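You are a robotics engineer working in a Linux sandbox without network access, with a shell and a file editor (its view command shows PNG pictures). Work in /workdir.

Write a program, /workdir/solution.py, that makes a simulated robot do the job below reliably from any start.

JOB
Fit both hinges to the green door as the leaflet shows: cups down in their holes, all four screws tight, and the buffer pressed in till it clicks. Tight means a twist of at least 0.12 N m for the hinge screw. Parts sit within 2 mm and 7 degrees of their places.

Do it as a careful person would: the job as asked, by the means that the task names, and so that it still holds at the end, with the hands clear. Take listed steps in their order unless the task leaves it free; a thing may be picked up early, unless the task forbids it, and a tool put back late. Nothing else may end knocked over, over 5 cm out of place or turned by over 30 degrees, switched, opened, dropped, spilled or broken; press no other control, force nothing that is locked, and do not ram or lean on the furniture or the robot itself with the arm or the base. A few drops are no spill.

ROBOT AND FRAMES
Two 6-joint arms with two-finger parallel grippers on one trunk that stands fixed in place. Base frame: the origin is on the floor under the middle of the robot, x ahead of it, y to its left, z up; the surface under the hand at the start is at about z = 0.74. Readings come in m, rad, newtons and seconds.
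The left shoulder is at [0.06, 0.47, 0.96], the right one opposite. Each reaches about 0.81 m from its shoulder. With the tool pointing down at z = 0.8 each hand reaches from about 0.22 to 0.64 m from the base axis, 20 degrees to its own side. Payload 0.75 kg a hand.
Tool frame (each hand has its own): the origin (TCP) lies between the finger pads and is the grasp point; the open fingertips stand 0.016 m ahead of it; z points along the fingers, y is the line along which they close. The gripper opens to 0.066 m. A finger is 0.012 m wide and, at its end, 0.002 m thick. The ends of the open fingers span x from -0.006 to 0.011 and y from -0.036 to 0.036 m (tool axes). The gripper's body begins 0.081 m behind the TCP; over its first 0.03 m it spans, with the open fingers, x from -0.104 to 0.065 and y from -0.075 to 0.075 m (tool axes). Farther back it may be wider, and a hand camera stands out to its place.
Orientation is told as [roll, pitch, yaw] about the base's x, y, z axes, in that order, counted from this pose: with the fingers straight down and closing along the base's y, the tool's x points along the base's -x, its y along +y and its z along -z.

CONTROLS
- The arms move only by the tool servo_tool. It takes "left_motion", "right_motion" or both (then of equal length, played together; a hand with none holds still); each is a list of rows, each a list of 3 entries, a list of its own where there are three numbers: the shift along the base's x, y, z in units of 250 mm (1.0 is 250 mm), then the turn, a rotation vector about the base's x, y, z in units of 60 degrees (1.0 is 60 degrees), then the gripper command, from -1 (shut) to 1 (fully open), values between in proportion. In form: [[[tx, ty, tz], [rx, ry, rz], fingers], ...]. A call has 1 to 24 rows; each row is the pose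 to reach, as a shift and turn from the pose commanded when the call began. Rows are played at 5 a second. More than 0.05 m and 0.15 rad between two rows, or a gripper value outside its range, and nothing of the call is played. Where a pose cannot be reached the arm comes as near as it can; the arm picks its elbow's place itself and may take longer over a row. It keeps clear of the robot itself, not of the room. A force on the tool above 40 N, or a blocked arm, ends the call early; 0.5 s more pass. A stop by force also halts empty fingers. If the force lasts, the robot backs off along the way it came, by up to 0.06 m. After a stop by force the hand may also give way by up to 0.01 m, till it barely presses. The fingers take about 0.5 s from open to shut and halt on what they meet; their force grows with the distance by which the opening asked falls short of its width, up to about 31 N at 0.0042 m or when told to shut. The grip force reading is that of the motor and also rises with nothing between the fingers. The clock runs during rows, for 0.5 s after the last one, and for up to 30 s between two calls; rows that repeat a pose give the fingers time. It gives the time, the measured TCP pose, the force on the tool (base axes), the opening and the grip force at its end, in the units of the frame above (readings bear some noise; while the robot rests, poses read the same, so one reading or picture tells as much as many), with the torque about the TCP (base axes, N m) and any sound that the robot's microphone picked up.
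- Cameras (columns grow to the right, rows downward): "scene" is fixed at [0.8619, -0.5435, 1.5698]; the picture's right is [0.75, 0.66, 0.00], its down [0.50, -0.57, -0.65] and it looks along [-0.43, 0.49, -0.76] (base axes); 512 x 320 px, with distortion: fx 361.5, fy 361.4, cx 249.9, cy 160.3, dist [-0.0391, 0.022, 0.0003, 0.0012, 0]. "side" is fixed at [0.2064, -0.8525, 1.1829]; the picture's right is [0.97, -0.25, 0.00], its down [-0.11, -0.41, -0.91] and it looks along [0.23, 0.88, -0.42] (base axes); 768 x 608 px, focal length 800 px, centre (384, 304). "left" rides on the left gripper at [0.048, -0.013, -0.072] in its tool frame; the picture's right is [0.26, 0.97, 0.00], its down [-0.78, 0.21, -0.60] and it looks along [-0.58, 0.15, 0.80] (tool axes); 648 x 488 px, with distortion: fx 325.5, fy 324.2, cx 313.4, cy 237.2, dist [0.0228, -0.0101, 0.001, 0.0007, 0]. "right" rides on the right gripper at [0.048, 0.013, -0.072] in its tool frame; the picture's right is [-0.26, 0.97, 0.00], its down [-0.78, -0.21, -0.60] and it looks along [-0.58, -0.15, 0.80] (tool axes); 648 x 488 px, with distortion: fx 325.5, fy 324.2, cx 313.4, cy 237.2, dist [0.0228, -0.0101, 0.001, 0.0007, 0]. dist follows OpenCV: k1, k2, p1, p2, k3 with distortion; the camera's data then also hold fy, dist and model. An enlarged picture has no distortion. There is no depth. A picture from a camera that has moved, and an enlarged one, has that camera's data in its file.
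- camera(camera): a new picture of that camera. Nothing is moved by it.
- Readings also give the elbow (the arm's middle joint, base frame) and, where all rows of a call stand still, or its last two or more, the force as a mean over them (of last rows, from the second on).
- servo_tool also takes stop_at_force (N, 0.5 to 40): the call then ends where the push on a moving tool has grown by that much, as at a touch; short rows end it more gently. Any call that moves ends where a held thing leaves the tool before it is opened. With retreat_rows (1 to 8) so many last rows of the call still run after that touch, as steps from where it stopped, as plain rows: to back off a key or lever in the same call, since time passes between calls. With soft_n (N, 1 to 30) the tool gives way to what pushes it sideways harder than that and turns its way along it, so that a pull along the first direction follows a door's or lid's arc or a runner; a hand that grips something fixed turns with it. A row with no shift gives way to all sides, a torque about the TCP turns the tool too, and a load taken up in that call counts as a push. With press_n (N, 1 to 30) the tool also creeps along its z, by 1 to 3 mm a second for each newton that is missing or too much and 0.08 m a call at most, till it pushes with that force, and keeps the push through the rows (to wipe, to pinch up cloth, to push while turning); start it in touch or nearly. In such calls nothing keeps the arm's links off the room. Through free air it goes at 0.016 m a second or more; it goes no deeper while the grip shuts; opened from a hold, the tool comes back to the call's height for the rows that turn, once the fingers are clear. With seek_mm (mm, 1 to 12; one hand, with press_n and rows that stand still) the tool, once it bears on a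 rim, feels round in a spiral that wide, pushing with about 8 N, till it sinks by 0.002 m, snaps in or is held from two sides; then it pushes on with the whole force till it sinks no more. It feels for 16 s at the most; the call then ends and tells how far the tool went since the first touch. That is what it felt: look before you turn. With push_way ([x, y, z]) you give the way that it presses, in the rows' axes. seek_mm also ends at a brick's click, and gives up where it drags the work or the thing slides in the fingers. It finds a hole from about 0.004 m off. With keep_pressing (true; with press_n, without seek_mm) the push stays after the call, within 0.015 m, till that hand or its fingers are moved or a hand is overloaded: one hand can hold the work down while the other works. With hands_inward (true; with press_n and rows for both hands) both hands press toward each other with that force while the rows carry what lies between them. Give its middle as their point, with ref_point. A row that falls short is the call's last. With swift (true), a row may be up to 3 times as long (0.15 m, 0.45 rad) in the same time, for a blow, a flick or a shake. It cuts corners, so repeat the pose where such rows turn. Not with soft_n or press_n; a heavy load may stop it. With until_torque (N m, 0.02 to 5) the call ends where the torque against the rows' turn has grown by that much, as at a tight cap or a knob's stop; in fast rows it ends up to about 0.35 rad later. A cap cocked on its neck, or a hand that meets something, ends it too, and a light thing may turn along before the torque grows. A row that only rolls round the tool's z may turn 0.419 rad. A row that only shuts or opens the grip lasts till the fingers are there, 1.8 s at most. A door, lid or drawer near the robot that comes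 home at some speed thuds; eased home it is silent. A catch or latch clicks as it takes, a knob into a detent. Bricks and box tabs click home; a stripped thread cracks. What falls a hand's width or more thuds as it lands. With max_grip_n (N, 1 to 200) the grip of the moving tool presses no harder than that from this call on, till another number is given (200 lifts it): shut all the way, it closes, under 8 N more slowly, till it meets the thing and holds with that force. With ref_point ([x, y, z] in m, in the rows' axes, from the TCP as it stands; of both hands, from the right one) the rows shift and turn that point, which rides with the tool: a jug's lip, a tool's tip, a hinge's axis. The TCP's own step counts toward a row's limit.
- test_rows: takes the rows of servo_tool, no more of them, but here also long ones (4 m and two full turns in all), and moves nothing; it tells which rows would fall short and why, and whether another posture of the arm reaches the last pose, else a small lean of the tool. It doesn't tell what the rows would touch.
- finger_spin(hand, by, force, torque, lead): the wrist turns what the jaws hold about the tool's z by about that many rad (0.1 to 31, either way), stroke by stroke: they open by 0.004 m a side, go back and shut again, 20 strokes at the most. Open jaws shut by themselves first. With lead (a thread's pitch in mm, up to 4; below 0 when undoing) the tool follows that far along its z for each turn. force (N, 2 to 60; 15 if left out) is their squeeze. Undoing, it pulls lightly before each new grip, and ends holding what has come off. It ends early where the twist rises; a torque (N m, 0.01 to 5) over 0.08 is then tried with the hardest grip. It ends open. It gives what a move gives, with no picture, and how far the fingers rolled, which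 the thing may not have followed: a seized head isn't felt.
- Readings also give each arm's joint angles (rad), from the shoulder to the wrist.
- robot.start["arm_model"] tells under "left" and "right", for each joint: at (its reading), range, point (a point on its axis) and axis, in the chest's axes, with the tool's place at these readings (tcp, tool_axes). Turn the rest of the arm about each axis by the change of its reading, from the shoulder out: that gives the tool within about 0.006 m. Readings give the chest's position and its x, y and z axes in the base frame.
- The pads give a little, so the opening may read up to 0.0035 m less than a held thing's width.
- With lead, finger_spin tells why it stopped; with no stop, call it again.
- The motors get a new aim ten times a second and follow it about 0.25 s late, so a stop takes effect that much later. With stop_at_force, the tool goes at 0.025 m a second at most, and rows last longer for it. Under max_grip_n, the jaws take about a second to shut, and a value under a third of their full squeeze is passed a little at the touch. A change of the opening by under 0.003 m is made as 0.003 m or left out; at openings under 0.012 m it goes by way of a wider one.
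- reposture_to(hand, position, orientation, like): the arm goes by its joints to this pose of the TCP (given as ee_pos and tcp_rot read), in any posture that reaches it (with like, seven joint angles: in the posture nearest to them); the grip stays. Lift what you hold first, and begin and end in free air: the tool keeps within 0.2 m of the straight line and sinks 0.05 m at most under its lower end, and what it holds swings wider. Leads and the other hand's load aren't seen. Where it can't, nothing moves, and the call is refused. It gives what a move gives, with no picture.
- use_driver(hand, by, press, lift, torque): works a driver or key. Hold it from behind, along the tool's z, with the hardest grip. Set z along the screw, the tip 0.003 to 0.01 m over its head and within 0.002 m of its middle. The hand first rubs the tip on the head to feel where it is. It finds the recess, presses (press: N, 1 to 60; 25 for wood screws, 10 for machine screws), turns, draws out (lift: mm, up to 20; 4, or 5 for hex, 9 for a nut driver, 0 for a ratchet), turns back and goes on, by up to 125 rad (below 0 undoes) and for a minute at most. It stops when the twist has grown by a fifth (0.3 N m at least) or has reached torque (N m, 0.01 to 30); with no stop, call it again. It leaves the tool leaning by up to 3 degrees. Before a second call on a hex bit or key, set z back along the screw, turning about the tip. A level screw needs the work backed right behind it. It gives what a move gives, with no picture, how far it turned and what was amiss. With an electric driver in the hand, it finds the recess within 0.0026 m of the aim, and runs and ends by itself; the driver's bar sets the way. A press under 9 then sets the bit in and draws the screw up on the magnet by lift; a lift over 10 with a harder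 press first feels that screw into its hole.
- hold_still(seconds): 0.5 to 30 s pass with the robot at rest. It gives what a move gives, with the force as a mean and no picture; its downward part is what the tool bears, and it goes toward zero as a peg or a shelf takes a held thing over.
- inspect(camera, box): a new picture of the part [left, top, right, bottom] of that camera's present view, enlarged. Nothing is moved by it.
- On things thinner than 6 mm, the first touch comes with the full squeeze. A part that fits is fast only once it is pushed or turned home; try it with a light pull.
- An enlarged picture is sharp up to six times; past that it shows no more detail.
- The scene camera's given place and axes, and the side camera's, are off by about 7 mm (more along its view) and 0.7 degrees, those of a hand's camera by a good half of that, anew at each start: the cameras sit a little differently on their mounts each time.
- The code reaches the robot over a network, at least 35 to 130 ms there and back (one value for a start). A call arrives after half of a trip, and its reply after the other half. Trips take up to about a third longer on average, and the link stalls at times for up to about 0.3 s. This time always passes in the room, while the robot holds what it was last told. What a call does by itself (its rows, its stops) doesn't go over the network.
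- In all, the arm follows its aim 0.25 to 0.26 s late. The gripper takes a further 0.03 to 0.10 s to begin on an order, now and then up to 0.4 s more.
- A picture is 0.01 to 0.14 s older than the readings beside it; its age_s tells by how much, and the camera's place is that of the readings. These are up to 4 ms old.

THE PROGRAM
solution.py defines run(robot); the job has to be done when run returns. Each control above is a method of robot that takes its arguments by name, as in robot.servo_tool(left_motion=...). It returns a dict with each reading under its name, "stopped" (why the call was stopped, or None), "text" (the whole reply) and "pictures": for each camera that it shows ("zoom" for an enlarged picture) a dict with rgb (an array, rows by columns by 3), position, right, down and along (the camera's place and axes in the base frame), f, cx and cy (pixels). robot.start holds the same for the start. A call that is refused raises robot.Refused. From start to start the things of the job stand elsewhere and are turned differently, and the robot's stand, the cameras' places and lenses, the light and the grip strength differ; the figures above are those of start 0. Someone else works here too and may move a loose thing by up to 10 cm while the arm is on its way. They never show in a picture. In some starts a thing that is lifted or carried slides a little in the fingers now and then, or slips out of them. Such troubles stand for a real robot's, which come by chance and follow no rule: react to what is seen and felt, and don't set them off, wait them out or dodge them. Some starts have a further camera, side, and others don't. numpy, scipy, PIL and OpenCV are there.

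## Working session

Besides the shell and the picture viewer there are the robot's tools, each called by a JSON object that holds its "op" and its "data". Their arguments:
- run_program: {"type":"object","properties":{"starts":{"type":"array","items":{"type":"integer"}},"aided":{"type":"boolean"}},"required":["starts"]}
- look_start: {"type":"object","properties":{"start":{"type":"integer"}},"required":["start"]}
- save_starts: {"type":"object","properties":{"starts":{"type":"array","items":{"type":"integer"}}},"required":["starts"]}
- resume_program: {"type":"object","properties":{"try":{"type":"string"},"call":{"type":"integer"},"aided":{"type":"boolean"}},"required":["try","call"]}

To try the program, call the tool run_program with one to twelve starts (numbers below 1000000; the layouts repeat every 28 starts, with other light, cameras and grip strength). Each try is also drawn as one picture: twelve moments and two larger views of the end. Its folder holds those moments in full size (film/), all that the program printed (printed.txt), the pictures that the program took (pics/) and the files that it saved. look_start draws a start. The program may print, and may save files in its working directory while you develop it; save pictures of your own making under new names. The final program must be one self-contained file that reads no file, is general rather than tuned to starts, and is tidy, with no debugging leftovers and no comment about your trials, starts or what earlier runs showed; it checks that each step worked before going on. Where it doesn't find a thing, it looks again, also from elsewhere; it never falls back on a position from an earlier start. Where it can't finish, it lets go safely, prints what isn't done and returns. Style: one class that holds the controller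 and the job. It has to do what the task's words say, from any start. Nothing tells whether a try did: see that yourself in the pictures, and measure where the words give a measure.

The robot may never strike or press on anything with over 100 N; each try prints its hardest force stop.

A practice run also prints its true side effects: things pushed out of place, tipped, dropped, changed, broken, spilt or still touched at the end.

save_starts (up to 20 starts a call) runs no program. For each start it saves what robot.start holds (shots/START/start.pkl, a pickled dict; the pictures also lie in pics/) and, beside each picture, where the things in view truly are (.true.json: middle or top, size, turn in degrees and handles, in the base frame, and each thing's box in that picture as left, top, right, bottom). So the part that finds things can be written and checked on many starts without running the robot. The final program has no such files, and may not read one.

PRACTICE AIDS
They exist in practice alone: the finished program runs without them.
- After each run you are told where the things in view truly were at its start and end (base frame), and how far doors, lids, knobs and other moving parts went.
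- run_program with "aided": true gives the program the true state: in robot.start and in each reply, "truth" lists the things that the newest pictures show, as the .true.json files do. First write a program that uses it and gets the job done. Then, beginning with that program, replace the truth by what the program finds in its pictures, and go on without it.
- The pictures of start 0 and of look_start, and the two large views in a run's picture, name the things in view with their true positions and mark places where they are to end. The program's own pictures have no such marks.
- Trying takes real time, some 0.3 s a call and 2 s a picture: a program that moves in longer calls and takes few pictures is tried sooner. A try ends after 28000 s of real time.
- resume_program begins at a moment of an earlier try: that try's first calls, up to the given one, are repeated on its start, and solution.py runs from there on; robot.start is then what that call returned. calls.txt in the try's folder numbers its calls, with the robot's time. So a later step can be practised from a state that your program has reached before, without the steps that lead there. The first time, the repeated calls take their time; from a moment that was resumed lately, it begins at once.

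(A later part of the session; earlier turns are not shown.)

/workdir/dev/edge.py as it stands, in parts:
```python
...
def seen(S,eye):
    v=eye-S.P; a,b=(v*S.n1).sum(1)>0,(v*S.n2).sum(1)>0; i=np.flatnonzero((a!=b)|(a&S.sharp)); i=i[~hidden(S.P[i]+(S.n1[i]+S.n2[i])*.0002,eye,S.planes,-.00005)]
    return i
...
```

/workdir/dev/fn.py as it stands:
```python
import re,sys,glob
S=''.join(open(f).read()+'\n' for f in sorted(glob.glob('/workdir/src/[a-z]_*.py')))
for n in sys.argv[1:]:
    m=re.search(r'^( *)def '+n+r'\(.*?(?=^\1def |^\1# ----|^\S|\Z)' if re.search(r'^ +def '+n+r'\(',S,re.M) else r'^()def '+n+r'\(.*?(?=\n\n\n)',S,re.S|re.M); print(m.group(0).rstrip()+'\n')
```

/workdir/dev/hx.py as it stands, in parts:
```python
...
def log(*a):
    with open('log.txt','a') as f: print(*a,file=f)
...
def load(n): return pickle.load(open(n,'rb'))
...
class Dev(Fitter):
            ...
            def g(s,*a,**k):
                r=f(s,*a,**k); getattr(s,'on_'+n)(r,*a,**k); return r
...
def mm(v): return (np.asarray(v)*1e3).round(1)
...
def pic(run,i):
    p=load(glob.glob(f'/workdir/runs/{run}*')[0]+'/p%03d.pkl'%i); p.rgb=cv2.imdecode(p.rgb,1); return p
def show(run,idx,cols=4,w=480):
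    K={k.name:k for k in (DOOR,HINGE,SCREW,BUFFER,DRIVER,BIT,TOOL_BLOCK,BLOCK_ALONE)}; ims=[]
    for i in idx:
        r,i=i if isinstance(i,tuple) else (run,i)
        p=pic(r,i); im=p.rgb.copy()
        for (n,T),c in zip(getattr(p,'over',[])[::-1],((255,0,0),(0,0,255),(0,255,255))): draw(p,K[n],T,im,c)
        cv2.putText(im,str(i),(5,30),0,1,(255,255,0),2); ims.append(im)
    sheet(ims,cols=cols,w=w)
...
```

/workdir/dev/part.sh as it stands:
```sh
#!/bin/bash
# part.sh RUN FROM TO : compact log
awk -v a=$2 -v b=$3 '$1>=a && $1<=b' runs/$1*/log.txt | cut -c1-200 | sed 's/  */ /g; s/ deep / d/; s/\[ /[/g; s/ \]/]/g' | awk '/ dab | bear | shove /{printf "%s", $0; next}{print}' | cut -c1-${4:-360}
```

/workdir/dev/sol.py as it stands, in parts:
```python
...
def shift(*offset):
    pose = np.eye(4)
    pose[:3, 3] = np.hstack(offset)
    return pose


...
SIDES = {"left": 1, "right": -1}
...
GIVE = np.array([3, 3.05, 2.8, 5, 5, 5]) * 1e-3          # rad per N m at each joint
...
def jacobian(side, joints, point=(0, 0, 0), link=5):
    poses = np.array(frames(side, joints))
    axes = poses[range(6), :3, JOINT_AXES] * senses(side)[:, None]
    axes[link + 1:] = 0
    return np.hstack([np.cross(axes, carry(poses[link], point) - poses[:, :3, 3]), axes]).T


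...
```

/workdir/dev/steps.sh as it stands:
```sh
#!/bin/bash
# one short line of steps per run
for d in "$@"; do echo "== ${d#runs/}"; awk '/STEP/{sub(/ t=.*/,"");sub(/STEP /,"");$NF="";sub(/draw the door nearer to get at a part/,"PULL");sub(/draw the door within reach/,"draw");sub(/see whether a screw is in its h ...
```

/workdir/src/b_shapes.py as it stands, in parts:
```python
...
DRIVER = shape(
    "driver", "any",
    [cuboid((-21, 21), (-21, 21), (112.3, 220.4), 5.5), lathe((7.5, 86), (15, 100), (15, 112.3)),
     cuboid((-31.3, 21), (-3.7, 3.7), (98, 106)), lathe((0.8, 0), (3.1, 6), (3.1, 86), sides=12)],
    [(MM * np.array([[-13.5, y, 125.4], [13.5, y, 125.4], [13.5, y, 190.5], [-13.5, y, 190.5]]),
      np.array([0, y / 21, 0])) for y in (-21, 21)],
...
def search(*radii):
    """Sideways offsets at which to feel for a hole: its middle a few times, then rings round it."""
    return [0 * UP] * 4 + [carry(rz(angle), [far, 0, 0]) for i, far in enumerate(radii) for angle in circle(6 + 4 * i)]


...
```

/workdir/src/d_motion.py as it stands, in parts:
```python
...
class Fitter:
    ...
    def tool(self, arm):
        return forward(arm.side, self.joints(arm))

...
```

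{"op": "run_program", "data": {"starts": [103,165,150,131,135,140], "aided": true}}

```text
start 103: the program ran to its end; ended at 3195 s after 1304 calls; force stops 0; side effects: none; picture: runs/061_start103/film.png
truly, at the start (base frame, m): concealed hinge middle [0.375, 0.362, 0.763], turned 101.0 degrees; concealed hinge middle [0.703, 0.292, 0.783], turned -132.0 degrees; hinge screw middle [0.4, -0.225, 0.744], turned 102.0 degrees; hinge screw middle [0.399, -0.096, 0.744], turned -107.0 degrees; hinge screw middle [0.413, -0.394, 0.744], turned 146.0 degrees; hinge screw middle [0.598, -0.301, 0.744], turned -115.0 degrees; door buffer middle [0.57, -0.238, 0.748], turned -54.0 degrees; screw block middle [0.495, -0.3, 0.749], turned -90.0 degrees; wall unit door middle [0.555, 0.0, 0.749], turned -90.0 degrees; electric cross screwdriver middle [0.744, -0.284, 0.899], turned -85.0 degrees; way bar (green end pushed in: it drives in; red: o middle [0.739, -0.285, 0.848], slid to 0.005 (shut -0.005, open 0.005)
truly, at the end (base frame, m): concealed hinge middle [0.651, 0.097, 0.789], turned -90.0 degrees; concealed hinge middle [0.652, -0.133, 0.789], turned -90.0 degrees; hinge screw middle [0.639, 0.121, 0.766], turned 166.0 degrees; hinge screw middle [0.639, 0.073, 0.755], turned 11.0 degrees; hinge screw middle [0.64, -0.109, 0.755], turned 106.0 degrees; hinge screw middle [0.64, -0.157, 0.755], turned 90.0 degrees; door buffer middle [0.57, -0.238, 0.748], turned -54.0 degrees; electric cross screwdriver middle [0.463, 0.11, 0.779], turned -23.0 degrees; way bar (green end pushed in: it drives in; red: o middle [0.443, 0.063, 0.784], slid to 0.005 (shut -0.005, open 0.005); wall unit door middle [0.541, -0.018, 0.749],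 turned -90.0 degrees; hinge block middle [0.509, 0.297, 0.749], turned -91.0 degrees; electric cross screwdriver shaft middle [0.423, 0.014, 0.779], turned to -9162.9 degrees (shut 0.0, open 360.0); leaflet middle [0.911, 0.033, 0.873], turned -95.0 degrees; screw block middle [0.495, -0.3, 0.749], turned -90.0 degrees
truly, parts that move: way bar (green end pushed in: it drives in; red: o slides from -5 (shut) to 5 (open) mm: 5 at the start, 5 to 5 on the way, 5 at the end; electric cross screwdriver shaft turns from 0 (shut) to 360 (open) degrees: -0 at the start, -9162.9 to -0 on the way, -9162.9 at the end

start 165: the program ran to its end; ended at 2732 s after 1335 calls; force stops 0; side effects: none; picture: runs/061_start165/film.png
truly, at the start (base frame, m): concealed hinge middle [0.627, 0.333, 0.783], turned 21.0 degrees; concealed hinge middle [0.697, 0.192, 0.783], turned 60.0 degrees; hinge screw middle [0.601, -0.469, 0.744], turned 30.0 degrees; hinge screw middle [0.643, -0.358, 0.744], turned -99.0 degrees; hinge screw middle [0.542, -0.542, 0.744], turned 143.0 degrees; hinge screw middle [0.586, -0.418, 0.744], turned -118.0 degrees; door buffer middle [0.399, -0.331, 0.748], turned -159.0 degrees; screw block middle [0.495, -0.4, 0.749], turned -90.0 degrees; wall unit door middle [0.555, -0.1, 0.749], turned -90.0 degrees; hinge block middle [0.565, 0.21, 0.749], turned -90.0 degrees; cross screwdriver middle [0.746, -0.445, 0.841], turned -100.0 degrees; electric cross screwdriver middle [0.76, -0.363, 0.899], turned -100.0 degrees; way bar (green end pushed in: it drives in; red: o middle [0.755, -0.362, 0.848], slid to 0.005 (shut -0.005, open 0.005)
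truly, at the end (base frame, m): concealed hinge middle [0.679, 0.03, 0.789], turned -88.0 degrees; concealed hinge middle [0.688, -0.201, 0.789], turned -85.0 degrees; hinge screw middle [0.666, 0.053, 0.755], turned 29.0 degrees; hinge screw middle [0.668, 0.005, 0.755], turned 33.0 degrees; hinge screw middle [0.674, -0.177, 0.755], turned 78.0 degrees; hinge screw middle [0.676, -0.225, 0.755], turned 111.0 degrees; door buffer middle [0.483, -0.03, 0.766], turned -20.0 degrees; wall unit door middle [0.573, -0.09, 0.749], turned -88.0 degrees; hinge block middle [0.565, 0.211, 0.749], turned -90.0 degrees; screw block middle [0.495, -0.4, 0.749], turned -90.0 degrees; way bar (green end pushed in: it drives in; red: o middle [0.749, -0.363, 0.848], slid to 0.005 (shut -0.005, open 0.005); leaflet middle [0.881, 0.022, 0.873], turned -86.0 degrees; electric cross screwdriver middle [0.752, -0.363, 0.899], turned -89.0 degrees; tool block middle [0.749, -0.405, 0.775], turned -98.0 degrees
truly, parts that move: way bar (green end pushed in: it drives in; red: o slides from -5 (shut) to 5 (open) mm: 5 at the start, 5 to 5 on the way, 5 at the end; electric cross screwdriver shaft turns from 0 (shut) to 360 (open) degrees: -0 at the start, -14242.7 to -0 on the way, -14242.7 at the end

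start 150: the program ran to its end; ended at 781 s after 303 calls; force stops 0; side effects: none; picture: runs/061_start150/film.png
truly, at the start (base frame, m): concealed hinge middle [0.634, 0.4, 0.783], turned -157.0 degrees; concealed hinge middle [0.451, 0.332, 0.786], turned 4.0 degrees; hinge screw middle [0.342, -0.129, 0.744], turned 168.0 degrees; hinge screw middle [0.322, -0.281, 0.744], turned 125.0 degrees; hinge screw middle [0.36, -0.315, 0.744], turned -168.0 degrees; hinge screw middle [0.422, -0.262, 0.744], turned 104.0 degrees; door buffer middle [0.388, -0.134, 0.748], turned 157.0 degrees; wall unit door middle [0.455, 0.1, 0.749], turned -90.0 degrees; electric cross screwdriver middle [0.54, -0.197, 0.899], turned -97.0 degrees; way bar (green end pushed in: it drives in; red: o middle [0.535, -0.197, 0.848], slid to 0.005 (shut -0.005, open 0.005); cross screwdriver middle [0.531, -0.281, 0.841], turned -97.0 degrees; screw block middle [0.395, -0.2, 0.749], turned -90.0 degrees; hinge block middle [0.465, 0.41, 0.749], turned -90.0 degrees; tool block middle [0.536, -0.24, 0.775], turned -97.0 degrees; leaflet middle [0.793, 0.091, 0.873], turned -102.0 degrees
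truly, at the end (base frame, m): concealed hinge middle [0.479, -0.063, 0.789], turned -86.0 degrees; concealed hinge middle [0.451, 0.332, 0.786], turned 4.0 degrees; hinge screw middle [0.278, -0.115, 0.762], turned 174.0 degrees; hinge screw middle [0.322, -0.281, 0.744], turned 125.0 degrees; hinge screw middle [0.36, -0.315, 0.744], turned -168.0 degrees; hinge screw middle [0.422, -0.262, 0.744], turned 104.0 degrees; door buffer middle [0.283, -0.055, 0.766], turned -92.0 degrees; cross screwdriver middle [0.531, -0.281, 0.841], turned -97.0 degrees; hinge block middle [0.465, 0.41, 0.749], turned -90.0 degrees; electric cross screwdriver middle [0.54, -0.197, 0.899], turned -97.0 degrees; screw block middle [0.395, -0.2, 0.749], turned -90.0 degrees; way bar (green end pushed in: it drives in; red: o middle [0.535, -0.197, 0.848], slid to 0.005 (shut -0.005, open 0.005)
truly, parts that move: way bar (green end pushed in: it drives in; red: o slides from -5 (shut) to 5 (open) mm: 5 at the start, 5 to 5 on the way, 5 at the end; electric cross screwdriver shaft turns from 0 (shut) to 360 (open) degrees: -0 at the start, -0 to -0 on the way, -0 at the end
not done: fit hinge 2
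not done: set screw 3
not done: set screw 1
not done: set screw 4
not done: set screw 2
not done: shift the door back
not done: set the buffer
not done: press the buffer in

start 131: the program ran to its end; ended at 1013 s after 412 calls; force stops 0; side effects: none; picture: runs/061_start131/film.png
truly, at the start (base frame, m): concealed hinge middle [0.375, 0.362, 0.763], turned 101.0 degrees; concealed hinge middle [0.703, 0.292, 0.783], turned -132.0 degrees; hinge screw middle [0.4, -0.225, 0.744], turned 102.0 degrees; hinge screw middle [0.399, -0.096, 0.744], turned -107.0 degrees; hinge screw middle [0.413, -0.394, 0.744], turned 146.0 degrees; hinge screw middle [0.598, -0.301, 0.744], turned -115.0 degrees; door buffer middle [0.57, -0.238, 0.748], turned -54.0 degrees; screw block middle [0.495, -0.3, 0.749], turned -90.0 degrees; wall unit door middle [0.555, 0.0, 0.749], turned -90.0 degrees; electric cross screwdriver middle [0.744, -0.284, 0.899], turned -85.0 degrees; hinge block middle [0.509, 0.297, 0.749], turned -91.0 degrees; way bar (green end pushed in: it drives in; red: o middle [0.739, -0.285, 0.848], slid to 0.005 (shut -0.005, open 0.005)
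truly, at the end (base frame, m): concealed hinge middle [0.561, -0.113, 0.789], turned -89.0 degrees; concealed hinge middle [0.735, -0.053, 0.762], turned -52.0 degrees; hinge screw middle [0.414, -0.056, 0.762], turned 120.0 degrees; hinge screw middle [0.369, -0.166, 0.762], turned -117.0 degrees; hinge screw middle [0.413, -0.394, 0.744], turned 146.0 degrees; hinge screw middle [0.598, -0.301, 0.744], turned -115.0 degrees; door buffer middle [0.365, -0.061, 0.766], turned 70.0 degrees; screw block middle [0.495, -0.3, 0.749], turned -90.0 degrees; hinge block middle [0.509, 0.297, 0.749], turned -91.0 degrees
truly, parts that move: way bar (green end pushed in: it drives in; red: o slides from -5 (shut) to 5 (open) mm: 5 at the start, 5 to 5 on the way, 5 at the end; electric cross screwdriver shaft turns from 0 (shut) to 360 (open) degrees: -0 at the start, -0 to -0 on the way, -0 at the end
not done: fit hinge 2
not done: set screw 3
not done: set screw 1
not done: set screw 4
not done: set screw 2
not done: shift the door back
not done: set the buffer
not done: press the buffer in

start 135: the program ran to its end; ended at 1223 s after 550 calls; force stops 0; side effects: none; picture: runs/061_start135/film.png
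truly, at the start (base frame, m): concealed hinge middle [0.477, 0.471, 0.783], turned 99.0 degrees; concealed hinge middle [0.634, 0.47, 0.783], turned 108.0 degrees; hinge screw middle [0.338, -0.116, 0.744], turned -156.0 degrees; hinge screw middle [0.352, 0.114, 0.744], turned 63.0 degrees; hinge screw middle [0.391, -0.359, 0.744], turned -120.0 degrees; hinge screw middle [0.55, -0.195, 0.744], turned 128.0 degrees; door buffer middle [0.417, -0.176, 0.748], turned 44.0 degrees; screw block middle [0.445, -0.25, 0.749], turned -90.0 degrees; wall unit door middle [0.505, 0.05, 0.749], turned -90.0 degrees; hinge block middle [0.515, 0.36, 0.749], turned -90.0 degrees
truly, at the end (base frame, m): concealed hinge middle [0.615, 0.165, 0.789], turned -91.0 degrees; concealed hinge middle [0.616, -0.065, 0.789], turned -90.0 degrees; hinge screw middle [0.603, 0.189, 0.755], turned -48.0 degrees; hinge screw middle [0.603, 0.141, 0.755], turned 87.0 degrees; hinge screw middle [0.604, -0.041, 0.755], turned 41.0 degrees; hinge screw middle [0.604, -0.089, 0.755], turned 79.0 degrees; door buffer middle [0.4, 0.049, 0.758], turned -129.0 degrees; screw block middle [0.445, -0.25, 0.749], turned -90.0 degrees; hinge block middle [0.515, 0.36, 0.749], turned -90.0 degrees
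truly, parts that move: way bar (green end pushed in: it drives in; red: o slides from -5 (shut) to 5 (open) mm: 5 at the start, 5 to 5 on the way, 5 at the end; electric cross screwdriver shaft turns from 0 (shut) to 360 (open) degrees: -0 at the start, -7914.4 to 0.5 on the way, -7914.4 at the end

start 140: the program ran to its end; ended at 1379 s after 648 calls; force stops 0; side effects: none; picture: runs/061_start140/film.png
truly, at the start (base frame, m): concealed hinge middle [0.722, 0.323, 0.783], turned 64.0 degrees; concealed hinge middle [0.426, 0.445, 0.763], turned 63.0 degrees; hinge screw middle [0.438, -0.378, 0.744], turned 162.0 degrees; hinge screw middle [0.389, -0.262, 0.744], turned -49.0 degrees; hinge screw middle [0.386, -0.18, 0.744], turned -137.0 degrees; hinge screw middle [0.6, -0.245, 0.744], turned -126.0 degrees; door buffer middle [0.464, -0.421, 0.748], turned 9.0 degrees; screw block middle [0.495, -0.3, 0.749], turned -90.0 degrees; electric cross screwdriver middle [0.733, -0.274, 0.899], turned -83.0 degrees; way bar (green end pushed in: it drives in; red: o middle [0.729, -0.274, 0.848], slid to 0.005 (shut -0.005, open 0.005); cross screwdriver middle [0.745, -0.357, 0.841], turned -83.0 degrees; electric cross screwdriver shaft middle [0.734, -0.274, 0.795], turned to -0.0 degrees (shut 0.0, open 360.0); tool block middle [0.74, -0.316, 0.775], turned -83.0 degrees; wall unit door middle [0.555, 0.0, 0.749], turned -90.0 degrees
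truly, at the end (base frame, m): concealed hinge middle [0.651, -0.134, 0.789], turned -91.0 degrees; concealed hinge middle [0.653, 0.096, 0.789], turned -90.0 degrees; hinge screw middle [0.639, -0.11, 0.755], turned 113.0 degrees; hinge screw middle [0.641, 0.12, 0.755], turned 11.0 degrees; hinge screw middle [0.639, -0.158, 0.755], turned 57.0 degrees; hinge screw middle [0.64, 0.072, 0.755], turned 37.0 degrees; door buffer middle [0.437, -0.018, 0.758], turned 166.0 degrees; screw block middle [0.495, -0.3, 0.749], turned -90.0 degrees
truly, parts that move: way bar (green end pushed in: it drives in; red: o slides from -5 (shut) to 5 (open) mm: 5 at the start, 5 to 5 on the way, 5 at the end; electric cross screwdriver shaft turns from 0 (shut) to 360 (open) degrees: -0 at the start, -7915.2 to 0.5 on the way, -7915.2 at the end
```

```bash
cd /workdir; for r in runs/061*; do dev/steps.sh $r | cut -c1-2300; done
```

```text
== 061_start103
0 survey|79 draw|106 fit hinge 1|164 fit hinge 2|216 set 3|271 set 1|325 set 4|377 set 2|408 tighten 1|444 tighten 2|461 tighten 3|503 tighten 4|521 !screw has not gone down|522 see|538 set 4|649 !screw does not come into a grip that se|650 set 4|758 !screw does not come into a grip that se|759 set 4|867 !screw does not come into a grip that se|868 set 4|976 !screw does not come into a grip that se|977 set 4|1085 !screw does not come into a grip that s|1086 set 4|1194 !screw does not come into a grip that s|1195 set 4|1303 !screw does not come into a grip that s| if s.n>getattr(s,'limit',1 SystemError: call limit END ['set screw 4', 'put the d
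== 061_start131
0 survey|75 draw|103 fit hinge 1|141 !hinge left the fingers|142 fit hinge 1|150 !nogrip hinge|151 fit hinge 1|153 !nogrip hinge|154 fit hinge 1|156 !nogrip hinge|157 PULL|157 !nogrip screw|158 PULL|209 fit hinge 1|211 !nogrip hinge|212 PULL|289 fit hinge 1|291 !nogrip hinge|292 PULL|320 fit hinge 1|374 fit hinge 2|376 !nogrip hinge|377 fit hinge 2|379 !nogrip hinge|380 fit hinge 2|382 !nogrip hinge|383 fit hinge 2|385 !nogrip hinge|386 fit hinge 2|388 !nogrip hinge|389 fit hinge 2|391 !nogrip hinge|392 fit hinge 2|394 !nogrip hinge|395 fit hinge 2|397 !nogrip hinge|398 fit hinge 2|400 !nogrip hinge|401 fit hinge 2|403 !nogrip hinge|404 fit hinge 2|406 !nogrip hinge|407 fit hinge 2|409 !nogrip hinge|410|410| END ['fit hinge 2', 'set screw
== 061_start135
0 survey|77 fit hinge 1|130 fit hinge 2|164 set 3|216 set 1|249 set 4|280 set 2|311 tighten 1|368 tighten 2|386 tighten 3|428 tighten 4|446 put the driver back|481 set the buffer|533 press the buffer in|548|550| END [] 550 calls real 1330 122
== 061_start140
0 survey|74 draw|100 fit hinge 1|159 fit hinge 2|192 set 3|245 set 1|283 !screw does not find its hole|284 fit hinge 1|313 set 1|347 set 4|400 set 2|430 tighten 1|468 tighten 2|487 tighten 3|528 tighten 4|547 put the driver back|582 set the buffer|632 press the buffer in|646|646| END [] 648 calls real 1496 137
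== 061_start150
0 survey|78 fit hinge 1| 78 !nogrip hinge|79 fit hinge 1|143 fit hinge 2|148 !nogrip hinge|149 fit hinge 2|151 !nogrip hinge|152 PULL|182 fit hinge 2|187 !nogrip hinge|188 PULL|272 fit hinge 2|276 !nogrip hinge|277 fit hinge 2|279 !nogrip hinge|280 fit hinge 2|282 !nogrip hinge|283 fit hinge 2|285 !nogrip hinge|286 fit hinge 2|288 !nogrip hinge|289 fit hinge 2|291 !nogrip hinge|292 fit hinge 2|294 !nogrip hinge|295 fit hinge 2|297 !nogrip hinge|298 fit hinge 2|300 !nogrip hinge|301|303| END ['fit hinge 2', 'set screw
== 061_start165
0 survey|78 draw|105 draw|135 fit hinge 1|150 !hinge left the fingers|151 fit hinge 1|213 fit hinge 2|269 set 3|342 set 1|397 set 4|456 set 2|489 tighten 1|533 !screw has not gone down|534 see|546 tighten 1|575 tighten 2|594 tighten 3|613 tighten 4|633 !right arm was stopped: stopped in row 7|634 put the driver back|648 shift the door back|676 shift the door back|705 shift the door back|734 shift the door back|754 shift the door back|779 shift the door back|806 shift the door back|831 shift the door back|853 shift the door back|874 shift the door back|896 shift the door back|919 shift the door back|946 shift the door back|970 shift the door back|998 shift the door back|1028 shift the door back|1054 shift the door back|1078 set the buffer|1154 !buffer does not find its hole|1155 set the buffer|1243 !buffer does not find its hole|1244 set the buffer|1334 !buffer does not find its hole| if s.n>getattr(s,'limit',1 SystemError: call limit END ['set the buffer', 'press 
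```

```bash
cd /workdir && dev/part.sh 061_start103 503 575 330
```

```text
503 STEP tighten screw 4 drive t=1109 real=1176
505 hold True 0.97 w 41.5 [0. 0.2 0.] [0.4 -0.1 0.2] pic 106
507 dab [-1. -0.4 -6.3] d0 508 dab [0.5 -0.6 0.5] d0 509 door True 0.92 [539.8 -9.] 0.57 hinge -0.5 [0.0, 0.0] pic 107
509 aim True bit 0.83 screw 0.00 [-4.9 -4.7 18.6] pic 107
510 dab [-1.1 0.1 -0.4] d0 511 dab [1.2 0.2 -0.] d0 512 door True 0.92 [544.5 -1.3] 0.57 hinge -0.6 [0.0, 0.0] pic 108
512 aim True bit 0.82 screw 0.00 [-3.7 -6.6 9.2] pic 108
513 dab [-0.8 -0.8 -2.4] d0.003 514 bear 14 sank 8.7 [-4.7 0.8 -11.1] F [-0.1, -0.6, -1.9] 0.0515 bear 18 sank 5.7 [-2.1 1.9 -16.8] F [0.7, 0.1, 3.1] 0.01516 bear 22 sank 0.4 [1.1 1.9 -17.2] F [0.7, -0.6, 8.1] -0.02517 bear 26 sank 0.2 [2.3 -0.2 -17.4] F [1.8, -2.3, 10.5] -0.03518 bear 30 sank 0.2 [2. -0.7 -17.6] F [0.1, -0.5, 1
521 FAIL the screw has not gone down | 
522 STEP see whether a screw is in its hole look_again t=1145 real=1225
524 hold True 0.96 w 41.5 [0.1 -0.1 -0.] [0.3 -0.1 0.1] pic 109
526 dab [1. 0.2 -4.3] d0 527 dab [0.7 0.2 -0.4] d0.003 531 refine driver False 0.28 moved 0 axis 0 spin -0 pic 110
534 examine driver [453. 108. 791.] True 0.67
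534 set down
536 door False 0.25 [544.5 -1.3] 0.57 hinge -0.6 [0.0, 0.0] pic 112
536 stands False 0.00 [0. 0.] [-0. 0. -11.] ([0.639, 0.121, 0.766], 0) pic 112
538 door False 0.24 [544.5 -1.3] 0.57 hinge -0.6 [0.0, 0.0] pic 113
538 stands False 0.00 [0. 0.] [-0. 0. -11.] ([0.639, 0.121, 0.766], 0) pic 113
538 STEP set screw 4 stand t=1178 real=1266
541 examine screw [641. 138. 761.] True 0.82
541 grip screw left rough z [0.71 0. 0.71] x [-0.7 0. 0.7] q [0.7 0.9 1.2 -0.9 0.6 1.3]
545 refine screw False 0.33 moved 0 axis 0 spin -0 pic 115
550 examine screw [633. 126. 761.] True 0.87
550 grip screw left rough z [0.71 0. 0.71] x [-0.7 0. 0.7] q [0.7 0.8 1.3 -1. 0.5 1.3]
554 refine screw False 0.33 moved 0 axis 0 spin -0 pic 117
559 examine screw [633. 127. 761.] True 0.91
559 grip screw left rough z [0.71 0. 0.71] x [-0.7 0. 0.7] q [0.7 0.8 1.3 -1. 0.5 1.3]
563 refine screw False 0.36 moved 0 axis 0 spin -0 pic 119
568 examine screw [633. 127. 761.] True 0.89
568 grip screw left rough z [0.71 0. 0.71] x [-0.7 0. 0.7] q [0.7 0.9 1.2 -0.9 0.6 1.4]
572 refine screw False 0.35 moved 0 axis 0 spin -0 pic 121
```

```bash
cd /workdir && dev/part.sh 061_start103 461 503 250 | tail -12; python - <<'EOF'
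import sys; sys.path.insert(0,'/workdir/dev')
from hx import *
show('061_start103',[107,108,112,113,114,115,116,117],4,400)
for i in (104,105,107,108,112):
    p=pic('061_start103',i); print(i,[(t['name'][-5:],t['centre'],t['tilt'],t['yaw']) for t in p.truth if t['name'] in('hinge screw','wall unit door')])
EOF
```

```text
472 set down
472 grip driver left fine z [0.82 0. -0.57] x [0.6 0. 0.8] q [1. 0.8 1.2 -0.3 0.5 0.4]
476 refine driver True 0.84 moved 1 axis 0 spin 0 pic 101
478 dab [1.5 0.1 -2.1] d0 479 dab [-0.7 -0.2 -0.3] d0 480 dab [-0.1 -0.1 0.4] d0.0 481 shut w 41.5
483 hold True 1.00 w 41.5 [-0. 0.1 -0.] [0.2 -0.1 0.2] pic 102
486 hold True 1.00 w 41.5 [0. 0.3 -0.] [0.3 -0.1 0.4] pic 103
488 dab [-1.7 0.3 -6.2] d0 489 dab [0.4 -1.7 -1.9] d0 490 door True 0.86 [534.6 -14.] 0.57 hinge 0.1 [0.0, 0.0] pic 104
490 aim True bit 0.78 screw 0.00 [-0.1 -2.1 15.5] pic 104
491 dab [-0.2 1. -0.7] d0 492 dab [-0.1 0.4 0.8] d0 493 door True 0.85 [534.6 -13.6] 0.57 hinge 0.1 [0.0, 0.0] pic 105
493 aim True bit 0.79 screw 0.00 [-0.1 0.5 10.2] pic 105
494 dab [0.5 0.1 -1.5] d0.003 495 bear 14 sank 0.6 [0.3 -0.2 -2.] F [2.0, -1.6, 1.5] -0.12496 bear 18 sank 1.0 [-0.3 -0. -3.] F [0.7, 0.1, 3.7] 0.0497 bear 22 sank 2.0 [-0.2 -0.1 -5.1] F [-0.2, -0.2, 8.0] -0.08498 bear 26 sank 3.8 [-0.4 0.2 -8.8] F [
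503 STEP tighten screw 4 drive t=1109 real=1176
104 [('screw', [0.639, 0.121, 0.766], 0, 166.0), ('screw', [0.639, 0.073, 0.766], 0, 133.0), ('screw', [0.64, -0.109, 0.755], 0, 102.0), ('screw', [0.64, -0.157, 0.755], 0, 88.0), (' door', [0.541, -0.018, 0.749], 0, -90.0)]
105 [('screw', [0.639, 0.121, 0.766], 0, 166.0), ('screw', [0.639, 0.073, 0.766], 0, 133.0), ('screw', [0.64, -0.109, 0.755], 0, 102.0), ('screw', [0.64, -0.157, 0.755], 0, 88.0), (' door', [0.541, -0.018, 0.749], 0, -90.0)]
107 [('screw', [0.639, 0.121, 0.766], 0, 166.0), ('screw', [0.639, 0.073, 0.755], 0, 10.0), ('screw', [0.64, -0.109, 0.755], 0, 104.0), ('screw', [0.64, -0.157, 0.755], 0, 89.0), (' door', [0.541, -0.018, 0.749], 0, -90.0)]
108 [('screw', [0.639, 0.121, 0.766], 0, 166.0), ('screw', [0.639, 0.073, 0.755], 0, 10.0), ('screw', [0.64, -0.109, 0.755], 0, 104.0), ('screw', [0.64, -0.157, 0.755], 0, 89.0), (' door', [0.541, -0.018, 0.749], 0, -90.0)]
112 [('screw', [0.639, 0.121, 0.766], 0, 166.0), ('screw', [0.639, 0.073, 0.755], 0, 11.0), ('screw', [0.64, -0.109, 0.755], 0, 106.0), ('screw', [0.64, -0.157, 0.755], 0, 90.0), (' door', [0.541, -0.018, 0.749], 0, -90.0)]
```

View /workdir/tmp/a.png

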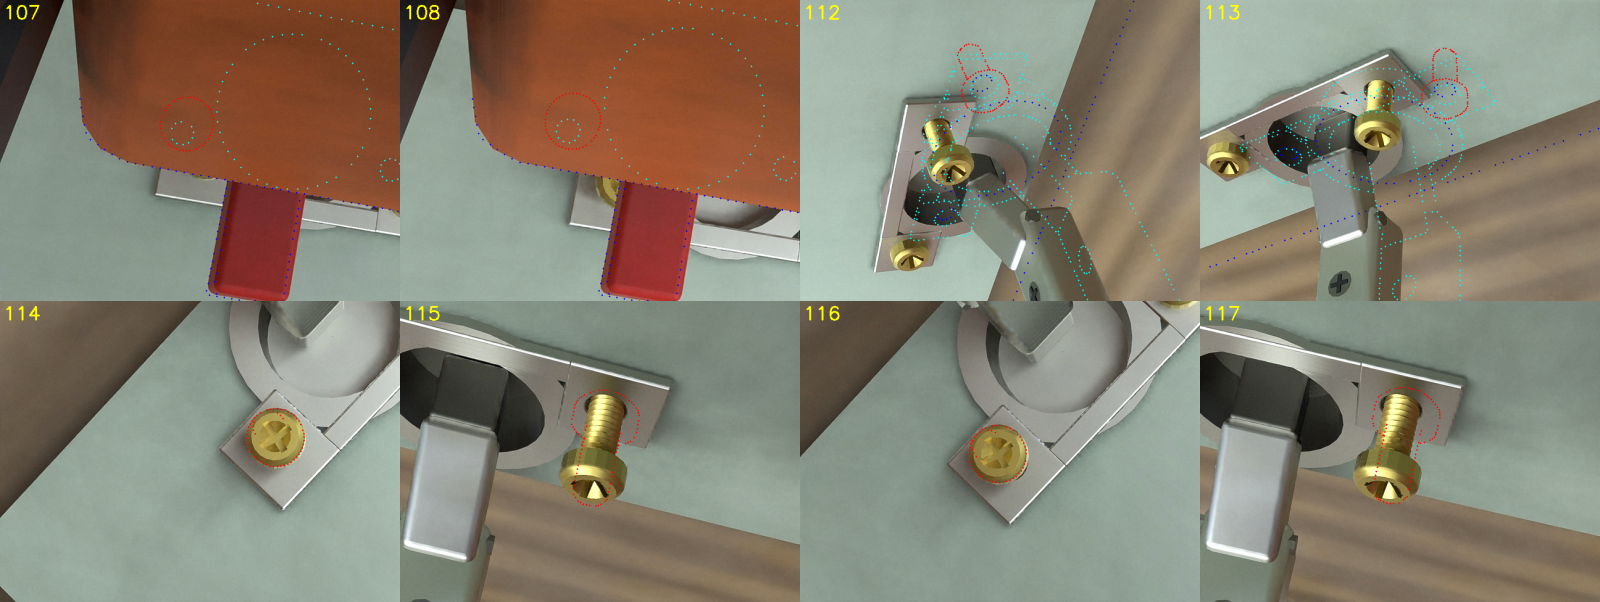

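```bash
cd /workdir && cat > dev/t8.py <<'EOF'
import re,glob,sys,collections
import numpy as np
C=collections.defaultdict(list)
for f in sorted(sum([glob.glob(f'runs/{r}*/log.txt') for r in sys.argv[1:]],[])):
    L=open(f,errors='ignore').read().split('\n'); cur=None; grip=None
    for l in L+['STEP']:
        m=re.search(r'grip driver (\w+) (\w+) z (\[[^\]]*\])',l)
        if m: grip=re.sub(' +',' ',m[3])
        if 'STEP' in l:
            if cur and cur['aims']: C[cur['grip'],min(a[0] for a in cur['aims'])>.4].append((cur['ok'],f.split('/')[1],cur['n'],cur['aims']))
            cur=dict(aims=[],ok=True,n=l.split()[0]) if 'tighten' in l else None
        elif cur is not None:
            m=re.search(r'aim (\w+) bit ([\d.]+) screw ([\d.]+) \[([^\]]*)\]',l)
            if m: cur['aims'].append((float(m[3]),np.array(m[4].split(),float)[:2].round(1).tolist())); cur['grip']=grip
            if 'FAIL' in l: cur['ok']=False
for k,v in sorted(C.items()):
    print(k,len(v),'ok',sum(x[0] for x in v))
    if not k[1]:
        for x in v: print('    ',x)
EOF
python dev/t8.py 05[2-7] 060 061 | cut -c1-150; python - <<'EOF'
import sys; sys.path.insert(0,'/workdir/dev')
from hx import *
print(sorted({(tuple(g.tool[:3,2].round(2)),round(float(g.cost),2),g.fine,round(float((g.tool@shift(g.point))[2,3]),3)) for g in DRIVER.grips}))
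EOF
grep -n "DRIVER = " -A12 src/b_shapes.py | cut -c1-200; grep -n "def around\|def side_grips\|def .*grips" src/b_shapes.py
```

```text
('[ 0.82 0. -0.57]', False) 6 ok 4
     (True, '054_start47', '417', [(0.0, [2.4, 0.9]), (0.0, [0.2, 0.2])])
     (False, '054_start47', '460', [(0.0, [-0.3, -0.5])])
     (True, '061_start103', '461', [(0.0, [-0.1, -2.1]), (0.0, [-0.1, 0.5])])
     (False, '061_start103', '503', [(0.0, [-4.9, -4.7]), (0.0, [-3.7, -6.6])])
     (True, '061_start140', '487', [(0.0, [-0.5, 2.5]), (0.0, [-0.1, -0.5])])
     (True, '061_start140', '528', [(0.0, [-1.0, 2.4]), (0.0, [-4.3, -3.8])])
('[ 0.82 0. -0.57]', True) 6 ok 6
('[ 0.91 0. -0.42]', True) 16 ok 15
('[ 0.97 0. -0.26]', True) 2 ok 2
('[ 1. 0. -0.09]', True) 70 ok 55
[((np.float64(-1.0), np.float64(0.0), np.float64(-0.09)), 0.0, np.False_, 0.15), ((np.float64(-1.0), np.float64(0.0), np.float64(-0.09)), 0.0, True, 0.15), ((np.float64(-1.0), np.float64(0.0), np.float64(0.09)), 0.0, np.False_, 0.15), ((np.float64(-1.0), np.float64(0.0), np.float64(0.09)), 0.0, True, 0.15), ((np.float64(-0.97), np.float64(0.0), np.float64(-0.26)), 0.4, np.False_, 0.15), ((np.float64(-0.97), np.float64(0.0), np.float64(-0.26)), 0.4, True, 0.15), ((np.float64(-0.94), np.float64(0.0), np.float64(0.34)), 0.0, np.False_, 0.15), ((np.float64(-0.94), np.float64(0.0), np.float64(0.34)), 0.0, True, 0.15), ((np.float64(-0.91), np.float64(0.0), np.float64(-0.42)), 0.8, np.False_, 0.15), ((np.float64(-0.91), np.float64(0.0), np.float64(-0.42)), 0.8, True, 0.15), ((np.float64(-0.82), np.float64(0.0), np.float64(-0.57)), 1.2, np.False_, 0.15), ((np.float64(-0.82), np.float64(0.0), np.float64(-0.57)), 1.2, True, 0.15), ((np.float64(-0.82), np.float64(0.0), np.float64(0.57)), 0.0, np.False_, 0.15), ((np.float64(-0.82), np.float64(0.0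), np.float64(0.57)), 0.0, True, 0.15), ((np.float64(-0.0), np.float64(-1.0), np.float64(-0.09)), 0.5, np.False_, 0.15), ((np.float64(-0.0), np.float64(-1.0), np.float64(-0.09)), 0.5, True, 0.15), ((np.float64(-0.0), np.float64(-1.0), np.float64(0.09)), 0.5, np.False_, 0.15), ((np.float64(-0.0), np.float64(-1.0), np.float64(0.09)), 0.5, True, 0.15), ((np.float64(-0.0), np.float64(-0.97), np.float64(-0.26)), 0.9, np.False_, 0.15), ((np.float64(-0.0), np.float64(-0.97), np.float64(-0.26)), 0.9, True, 0.15), ((np.float64(-0.0), np.float64(-0.94), np.float64(0.34)), 0.5, np.False_, 0.15), ((np.float64(-0.0), np.float64(-0.94), np.float64(0.34)), 0.5, True, 0.15), ((np.float64(-0.0), np.float64(-0.91), np.float64(-0.42)), 1.3, np.False_, 0.15), ((np.float64(-0.0), np.float64(-0.91), np.float64(-0.42)), 1.3, True, 0.15), ((np.float64(-0.0), np.float64(-0.82), np.float64(-0.57)), 1.7, np.False_, 0.15), ((np.float64(-0.0), np.float64(-0.82), np.float64(-0.57)), 1.7, True, 0.15), ((np.float64(-0.0), np.float64(-0.82), np.float64(0.57)), 0.5, np.False_, 0.15), ((np.float64(-0.0), np.float64(-0.82), np.float64(0.57)), 0.5, True, 0.15), ((np.float64(0.0), np.float64(0.82), np.float64(-0.57)), 1.7, np.False_, 0.15), ((np.float64(0.0), np.float64(0.82), np.float64(-0.57)), 1.7, True, 0.15), ((np.float64(0.0), np.float64(0.82), np.float64(0.57)), 0.5, np.False_, 0.15), ((np.float64(0.0), np.float64(0.82), np.float64(0.57)), 0.5, True, 0.15), ((np.float64(0.0), np.float64(0.91), np.float64(-0.42)), 1.3, np.False_, 0.15), ((np.float64(0.0), np.float64(0.91), np.float64(-0.42)), 1.3, True, 0.15), ((np.float64(0.0), np.float64(0.94), np.float64(0.34)), 0.5, np.False_, 0.15), ((np.float64(0.0), np.float64(0.94), np.float64(0.34)), 0.5, True, 0.15), ((np.float64(0.0), np.float64(0.97), np.float64(-0.26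)), 0.9, np.False_, 0.15), ((np.float64(0.0), np.float64(0.97), np.float64(-0.26)), 0.9, True, 0.15), ((np.float64(0.0), np.float64(1.0), np.float64(-0.09)), 0.5, np.False_, 0.15), ((np.float64(0.0), np.float64(1.0), np.float64(-0.09)), 0.5, True, 0.15), ((np.float64(0.0), np.float64(1.0), np.float64(0.09)), 0.5, np.False_, 0.15), ((np.float64(0.0), np.float64(1.0), np.float64(0.09)), 0.5, True, 0.15), ((np.float64(0.82), np.float64(0.0), np.float64(-0.57)), 1.2, np.False_, 0.15), ((np.float64(0.82), np.float64(0.0), np.float64(-0.57)), 1.2, True, 0.15), ((np.float64(0.82), np.float64(0.0), np.float64(0.57)), 0.0, np.False_, 0.15), ((np.float64(0.82), np.float64(0.0), np.float64(0.57)), 0.0, True, 0.15), ((np.float64(0.91), np.float64(0.0), np.float64(-0.42)), 0.8, np.False_, 0.15), ((np.float64(0.91), np.float64(0.0), np.float64(-0.42)), 0.8, True, 0.15), ((np.float64(0.94), np.float64(0.0), np.float64(0.34)), 0.0, np.False_, 0.15), ((np.float64(0.94), np.float64(0.0), np.float64(0.34)), 0.0, True, 0.15), ((np.float64(0.97), np.float64(0.0), np.float64(-0.26)), 0.4, np.False_, 0.15), ((np.float64(0.97), np.float64(0.0), np.float64(-0.26)), 0.4, True, 0.15), ((np.float64(1.0), np.float64(0.0), np.float64(-0.09)), 0.0, np.False_, 0.15), ((np.float64(1.0), np.float64(0.0), np.float64(-0.09)), 0.0, True, 0.15), ((np.float64(1.0), np.float64(0.0), np.float64(0.09)), 0.0, np.False_, 0.15), ((np.float64(1.0), np.float64(0.0), np.float64(0.09)), 0.0, True, 0.15)]
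162:DRIVER = shape(
163-    "driver", "any",
164-    [cuboid((-21, 21), (-21, 21), (112.3, 220.4), 5.5), lathe((7.5, 86), (15, 100), (15, 112.3)),
165-     cuboid((-31.3, 21), (-3.7, 3.7), (98, 106)), lathe((0.8, 0), (3.1, 6), (3.1, 86), sides=12)],
166-    [(MM * np.array([[-13.5, y, 125.4], [13.5, y, 125.4], [13.5, y, 190.5], [-13.5, y, 190.5]]),
167-      np.array([0, y / 21, 0])) for y in (-21, 21)],
168-    spacing=2 * MM, middle=(0, 0, 150), rests=[ry(90 * DEG), rx(90 * DEG), rx(-90 * DEG)], places={0: 0}, spins=both_ways(0, 5, 12, 24), round=False, mass=0.37,
169-    leanings=[], wobble=0.09, reach=2, least=0.42, lift=0.03, back=0.05,
170-    grips=[grip for spin, cost in ((0, 0), (90, 0.5)) for flip in (1, -1) for lean in (55, 65, 75, 85, 95, 110, 125) for grip in
171-           pinches([shift(0, 0, 0.15) @ rz(spin * DEG)], both_ways(lean), 42, 66, 6, (flip,), cost + max(85 - lean, 0) / 25)])
172-
173-HANDLE = lathe(*((17, z) for z in range(114, 220, 20)), sides=8)          # points within the driver's handle
174-BIT = shape("bit", "any", DRIVER.parts, spacing=0.8 * MM, flat=True)      # for close views of the driver's front
```

```bash
cd /workdir && cat > dev/t9.py <<'EOF'
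import re,glob,sys,collections
import numpy as np
rows=[]
for f in sorted(sum([glob.glob(f'runs/{r}*/log.txt') for r in sys.argv[1:]],[])):
    L=open(f,errors='ignore').read().split('\n'); cur=None; grip=None; seen=set()
    for l in L+['STEP']:
        m=re.search(r'grip driver (\w+) (\w+) z \[([^\]]*)\] x \[([^\]]*)\]',l)
        if m: grip=(m[1][0],round(np.degrees(np.arccos(-float(m[3].split()[2])))/5)*5)
        if 'STEP' in l:
            if cur and cur['bear']: rows.append(cur)
            cur=None
            m=re.search('tighten screw (\d)',l)
            if m: cur=dict(run=f.split('/')[1],k=int(m[1]),first=m[1] not in seen,bear=[],ok=True,n=l.split()[0]); seen.add(m[1])
        elif cur is not None:
            m=re.search(r'bear (\d+) sank (\S+) \[([^\]]*)\]',l)
            if m and m[1]!='0': cur['bear'].append(np.array(m[3].split(),float)); cur['grip']=grip
            if 'FAIL' in l: cur['ok']=False
C=collections.defaultdict(list)
for r in rows:
    if r['first']: C[r['grip'],r['k']].append(r)
for k,v in sorted(C.items()): print(k,len(v),'ok',sum(r['ok'] for r in v),'lat %.1f'%np.mean([np.hypot(*np.array(r['bear'])[:4,:2].T).max() for r in v]))
for r in rows:
    if not r['ok']: print(r['run'],r['n'],r['k'],r['grip'],' '.join('%.0f,%.0f,%.0f'%tuple(b) for b in r['bear'][:7]))
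EOF
python dev/t9.py 05[2-7] 060 061 2>/dev/null| cut -c1-150; python dev/fn.py push bear_down motor_aim
```

```text
(('l', 55), 3) 6 ok 6 lat 1.0
(('l', 55), 4) 5 ok 4 lat 2.6
(('l', 65), 3) 7 ok 7 lat 1.2
(('l', 65), 4) 8 ok 8 lat 1.4
(('l', 75), 3) 1 ok 1 lat 1.4
(('l', 75), 4) 1 ok 1 lat 2.1
(('l', 85), 4) 1 ok 1 lat 1.7
(('r', 85), 1) 21 ok 12 lat 4.3
(('r', 85), 2) 21 ok 20 lat 3.0
(('r', 85), 3) 7 ok 5 lat 3.7
(('r', 85), 4) 4 ok 3 lat 4.1
054_start47 485 4 ('l', 65) -1,3,-6 -1,2,-7 -1,-1,-7 -2,-7,-7 -4,-12,-8 -5,-13,-8 -5,-14,-8
054_start50 531 3 ('r', 85) -3,3,-1 2,-3,-2 -5,1,-6 -3,-1,-11 6,-13,-19 13,-18,-19 15,-19,-19
055_start54 396 1 ('r', 85) -5,3,2 -5,-1,-0 -2,-6,-3 -3,-5,-8 -4,-3,-9 -3,-3,-9 -8,0,-14
055_start55 533 1 ('r', 85) -6,-2,-14 -6,-4,-26 -1,1,-27 -1,4,-27 -2,6,-27
056_start76 429 1 ('r', 85) -6,-2,-10 -7,-2,-17 -2,3,-17 -2,6,-17 -2,8,-18
057_start56 411 1 ('r', 85) -1,2,-2 -9,-0,-18 -5,4,-19 -5,6,-19 -6,8,-19
057_start56 459 1 ('r', 85) -3,-7,-0 -5,-8,-7 -3,-8,-8 -2,-8,-8 -2,-9,-8
057_start69 393 3 ('r', 85) -1,0,-2 1,-3,-5 -4,-0,-8 -7,0,-17 -8,5,-17 -8,5,-17 -8,5,-17
057_start71 444 1 ('r', 85) -9,-2,-14 -5,-2,-19 -4,3,-19 -5,5,-19 -6,7,-19
057_start71 523 2 ('r', 85) -2,2,-2 -10,0,-18 -6,6,-18 -6,7,-18 -6,8,-18 -6,8,-18
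060_start102 417 1 ('r', 85) -3,4,-2 -3,0,-4 -5,3,-6 -4,2,-11 -6,-1,-17 -6,4,-17 -6,4,-17
060_start157 409 1 ('r', 85) -3,4,-4 -4,3,-6 0,-3,-9 -4,1,-15 -7,4,-20 -5,6,-20 2,-2,-20
060_start157 469 1 ('r', 85) 2,-5,-1 3,-7,-1 4,-9,-1 3,-9,-2 -0,-1,-2 -4,5,-5 -5,8,-5
060_start90 512 1 ('r', 85) -7,-1,-13 -5,-1,-20 -3,3,-20 -3,6,-20 -4,9,-20
061_start103 503 4 ('l', 55) -5,1,-11 -2,2,-17 1,2,-17 2,-0,-17 2,-1,-18
061_start165 489 1 ('r', 85) -1,1,-1 -1,-4,-3 -4,-1,-6 -3,-5,-10 -7,1,-17 -7,4,-20 -6,6,-20
061_start165 613 4 ('r', 85) -2,-2,-2 -3,-2,-4 -4,-2,-8 -4,-2,-12
    def push(self, arm, goal, point, force, rows=3):
        """Hold a pose while the joints' give presses the point down with about this force."""
        joints = nearest(arm.side, goal, self.joints(arm))
        aim = self.motor_aim(arm, joints) - GIVE * jacobian(arm.side, joints, point)[2] * force
        last = self.last_aim(arm)
        self.play(arm, [*np.linspace(last, aim, int(abs(aim - last).max() / 0.015) + 2)[1:]] + [aim] * rows)

    def bear_down(self, arm, goal, point, force, rows=3):
        """Push straight down in line with a pose, from the height that the point has; returns how far it sank."""
        before = carry(self.tool(arm), point)[2]
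        self.push(arm, shift(0, 0, before - carry(goal, point)[2]) @ goal, point, force, rows)
        return before - carry(self.tool(arm), point)[2]

    def motor_aim(self, arm, joints):
        """What to ask of the soft joints so that they come to rest at these true angles."""
        return joints - arm.bias - GIVE * self.weight(arm, joints) + arm.trim
```

```bash
cd /workdir && grep -n "^GIVE\|^FRICTION\|^REGRIP" src/*.py; python dev/fn.py postures friction | cut -c1-170; python - <<'EOF'
import sys; sys.path.insert(0,'/workdir/dev')
from hx import *
for run in ('060_start102','060_start90','060_start72','061_start140','061_start135'):
    S=load(f'runs/{run}/state.pkl'); last=-9
    for name,goal,point,way,deep,gain,r,trim,q,held,n in S.dabs:
        if held=='driver' and deep==.003 and norm(point)>.1 and n>last+6:
            last=n; J=jacobian(SIDES[name],q,point)[:3]; C=J@(GIVE*J[2])
            print(run,n,name,'az %.0f lean %.0f'%(np.degrees(np.arctan2(goal[1,2],goal[0,2])),np.degrees(np.arccos(-goal[2,2]))),q.round(1),'C*14',mm(-C*14))
EOF
```

```text
src/a_geometry.py:100:GIVE = np.array([3, 3.05, 2.8, 5, 5, 5]) * 1e-3          # rad per N m at each joint
src/b_shapes.py:188:REGRIP = 2.5                                              # cost of laying a thing down and taking it again
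    def postures(self, arm, tools, balls, boxes, room=(0.003, 0.014)):
        """Best posture and its cost for each run of tool poses (last axis but two) in a stack."""
        joints, cost = inverse(arm.side, tools)
        cost = cost.mean(-1) / 2 + cost[..., 0] / 2
        cost[abs(joints - joints[..., :1, :]).max((-1, -2)) > 0.7] = np.inf
        usable = np.isfinite(cost)
        if usable.any():
            space = np.hstack([clearance(arm.side, part, balls, boxes).min(-1)
                               for part in np.array_split(joints[usable], usable.sum() // 500 + 1)])
            cost[usable] += shortfall(space, room[1], room[0])
        cost += 0.06 * abs(joints[..., 0, :] - self.joints(arm)).sum(-1) + 0.08 * abs(joints[..., 0, 3])
        return np.where((cost[0] <= cost[1])[..., None, None], *joints), cost.min(0)

    def friction(self, arm, joints):
        """By how much each joint stays behind its aim."""
        return MM * (np.array([5, 2, 2.5, 3, 3, 4]) + [0, 1.6, 1.6, 0, 0, 0] * abs(self.weight(arm, joints)))

060_start102 445 right az 45 lean 84 [0.4 0.7 1.7 2.6 0.8 0.3] C*14 [-11.1  -7.  -26.1]
060_start102 493 right az 75 lean 85 [0.3 0.9 1.3 1.8 1.1 0.9] C*14 [ -9.1  -4.9 -23.3]
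060_start102 512 right az 75 lean 84 [0.4 0.9 1.3 1.8 1.  0.9] C*14 [ -8.7  -5.7 -25.3]
060_start102 531 right az 60 lean 82 [0.7 1.1 0.7 2.  0.4 1.1] C*14 [ -7.3  -9.1 -35.9]
060_start102 572 left az 16 lean 65 [ 0.8  0.8  1.2 -1.3  1.  -1.3] C*14 [ -8.7   5.7 -22.8]
060_start90 558 right az 11 lean 84 [ 0.6  0.6  1.9 -2.6  0.9 -0.3] C*14 [-11.1  -5.8 -23.3]
060_start90 602 right az -15 lean 85 [ 0.8  0.7  1.6 -1.9  1.1 -0.8] C*14 [ -8.6  -5.1 -20.9]
060_start90 623 right az -15 lean 83 [ 0.8  0.8  1.4 -1.8  1.1 -0.9] C*14 [ -8.1  -5.5 -22.1]
060_start90 642 right az 30 lean 81 [ 0.8  0.9  1.1 -2.4  0.5 -0.7] C*14 [-10.2  -7.9 -33.4]
060_start90 665 right az 60 lean 80 [ 0.7  1.1  0.8 -1.2 -0.4 -2. ] C*14 [ -7.6  -8.9 -34.9]
060_start72 578 right az -0 lean 85 [ 0.9  0.9  1.3 -1.9  0.9 -0.9] C*14 [ -8.5  -6.4 -26.1]
060_start72 596 right az 15 lean 84 [ 0.8  0.9  1.3 -2.2  0.7 -0.8] C*14 [ -9.4  -7.2 -29.4]
060_start72 638 left az 14 lean 65 [ 0.8  0.7  1.3 -1.4  0.9 -1.3] C*14 [ -8.8   5.6 -22.2]
060_start72 657 left az 29 lean 65 [ 0.8  0.8  1.3 -1.3  1.1 -1.2] C*14 [ -8.5   4.5 -20.2]
061_start140 459 right az 15 lean 84 [ 0.6  0.7  1.6 -2.6  0.7 -0.4] C*14 [-11.7  -6.  -27.4]
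061_start140 478 right az 15 lean 83 [ 0.7  0.8  1.5 -2.4  0.7 -0.5] C*14 [-11.2  -6.4 -28.9]
061_start140 520 left az -15 lean 54 [ 0.7  0.8  1.1 -0.8  0.5 -2.1] C*14 [-10.2   8.7 -29.4]
061_start140 538 left az 0 lean 53 [ 0.7  0.8  1.1 -0.9  0.7 -1.9] C*14 [-10.1   7.1 -26.9]
061_start135 360 right az 4 lean 83 [ 0.8  0.8  1.4  1.1 -0.9  2.3] C*14 [ -9.2  -6.5 -26.1]
061_start135 378 right az 16 lean 82 [ 0.8  0.8  1.3  1.  -0.7  2.4] C*14 [ -9.8  -7.2 -29. ]
061_start135 419 left az 14 lean 65 [ 0.8  0.8  1.2 -1.3  1.  -1.3] C*14 [ -8.7   5.7 -23.2]
061_start135 437 left az 29 lean 66 [ 0.8  0.8  1.2 -1.3  1.2 -1.3] C*14 [ -8.4   4.5 -21.1]
```

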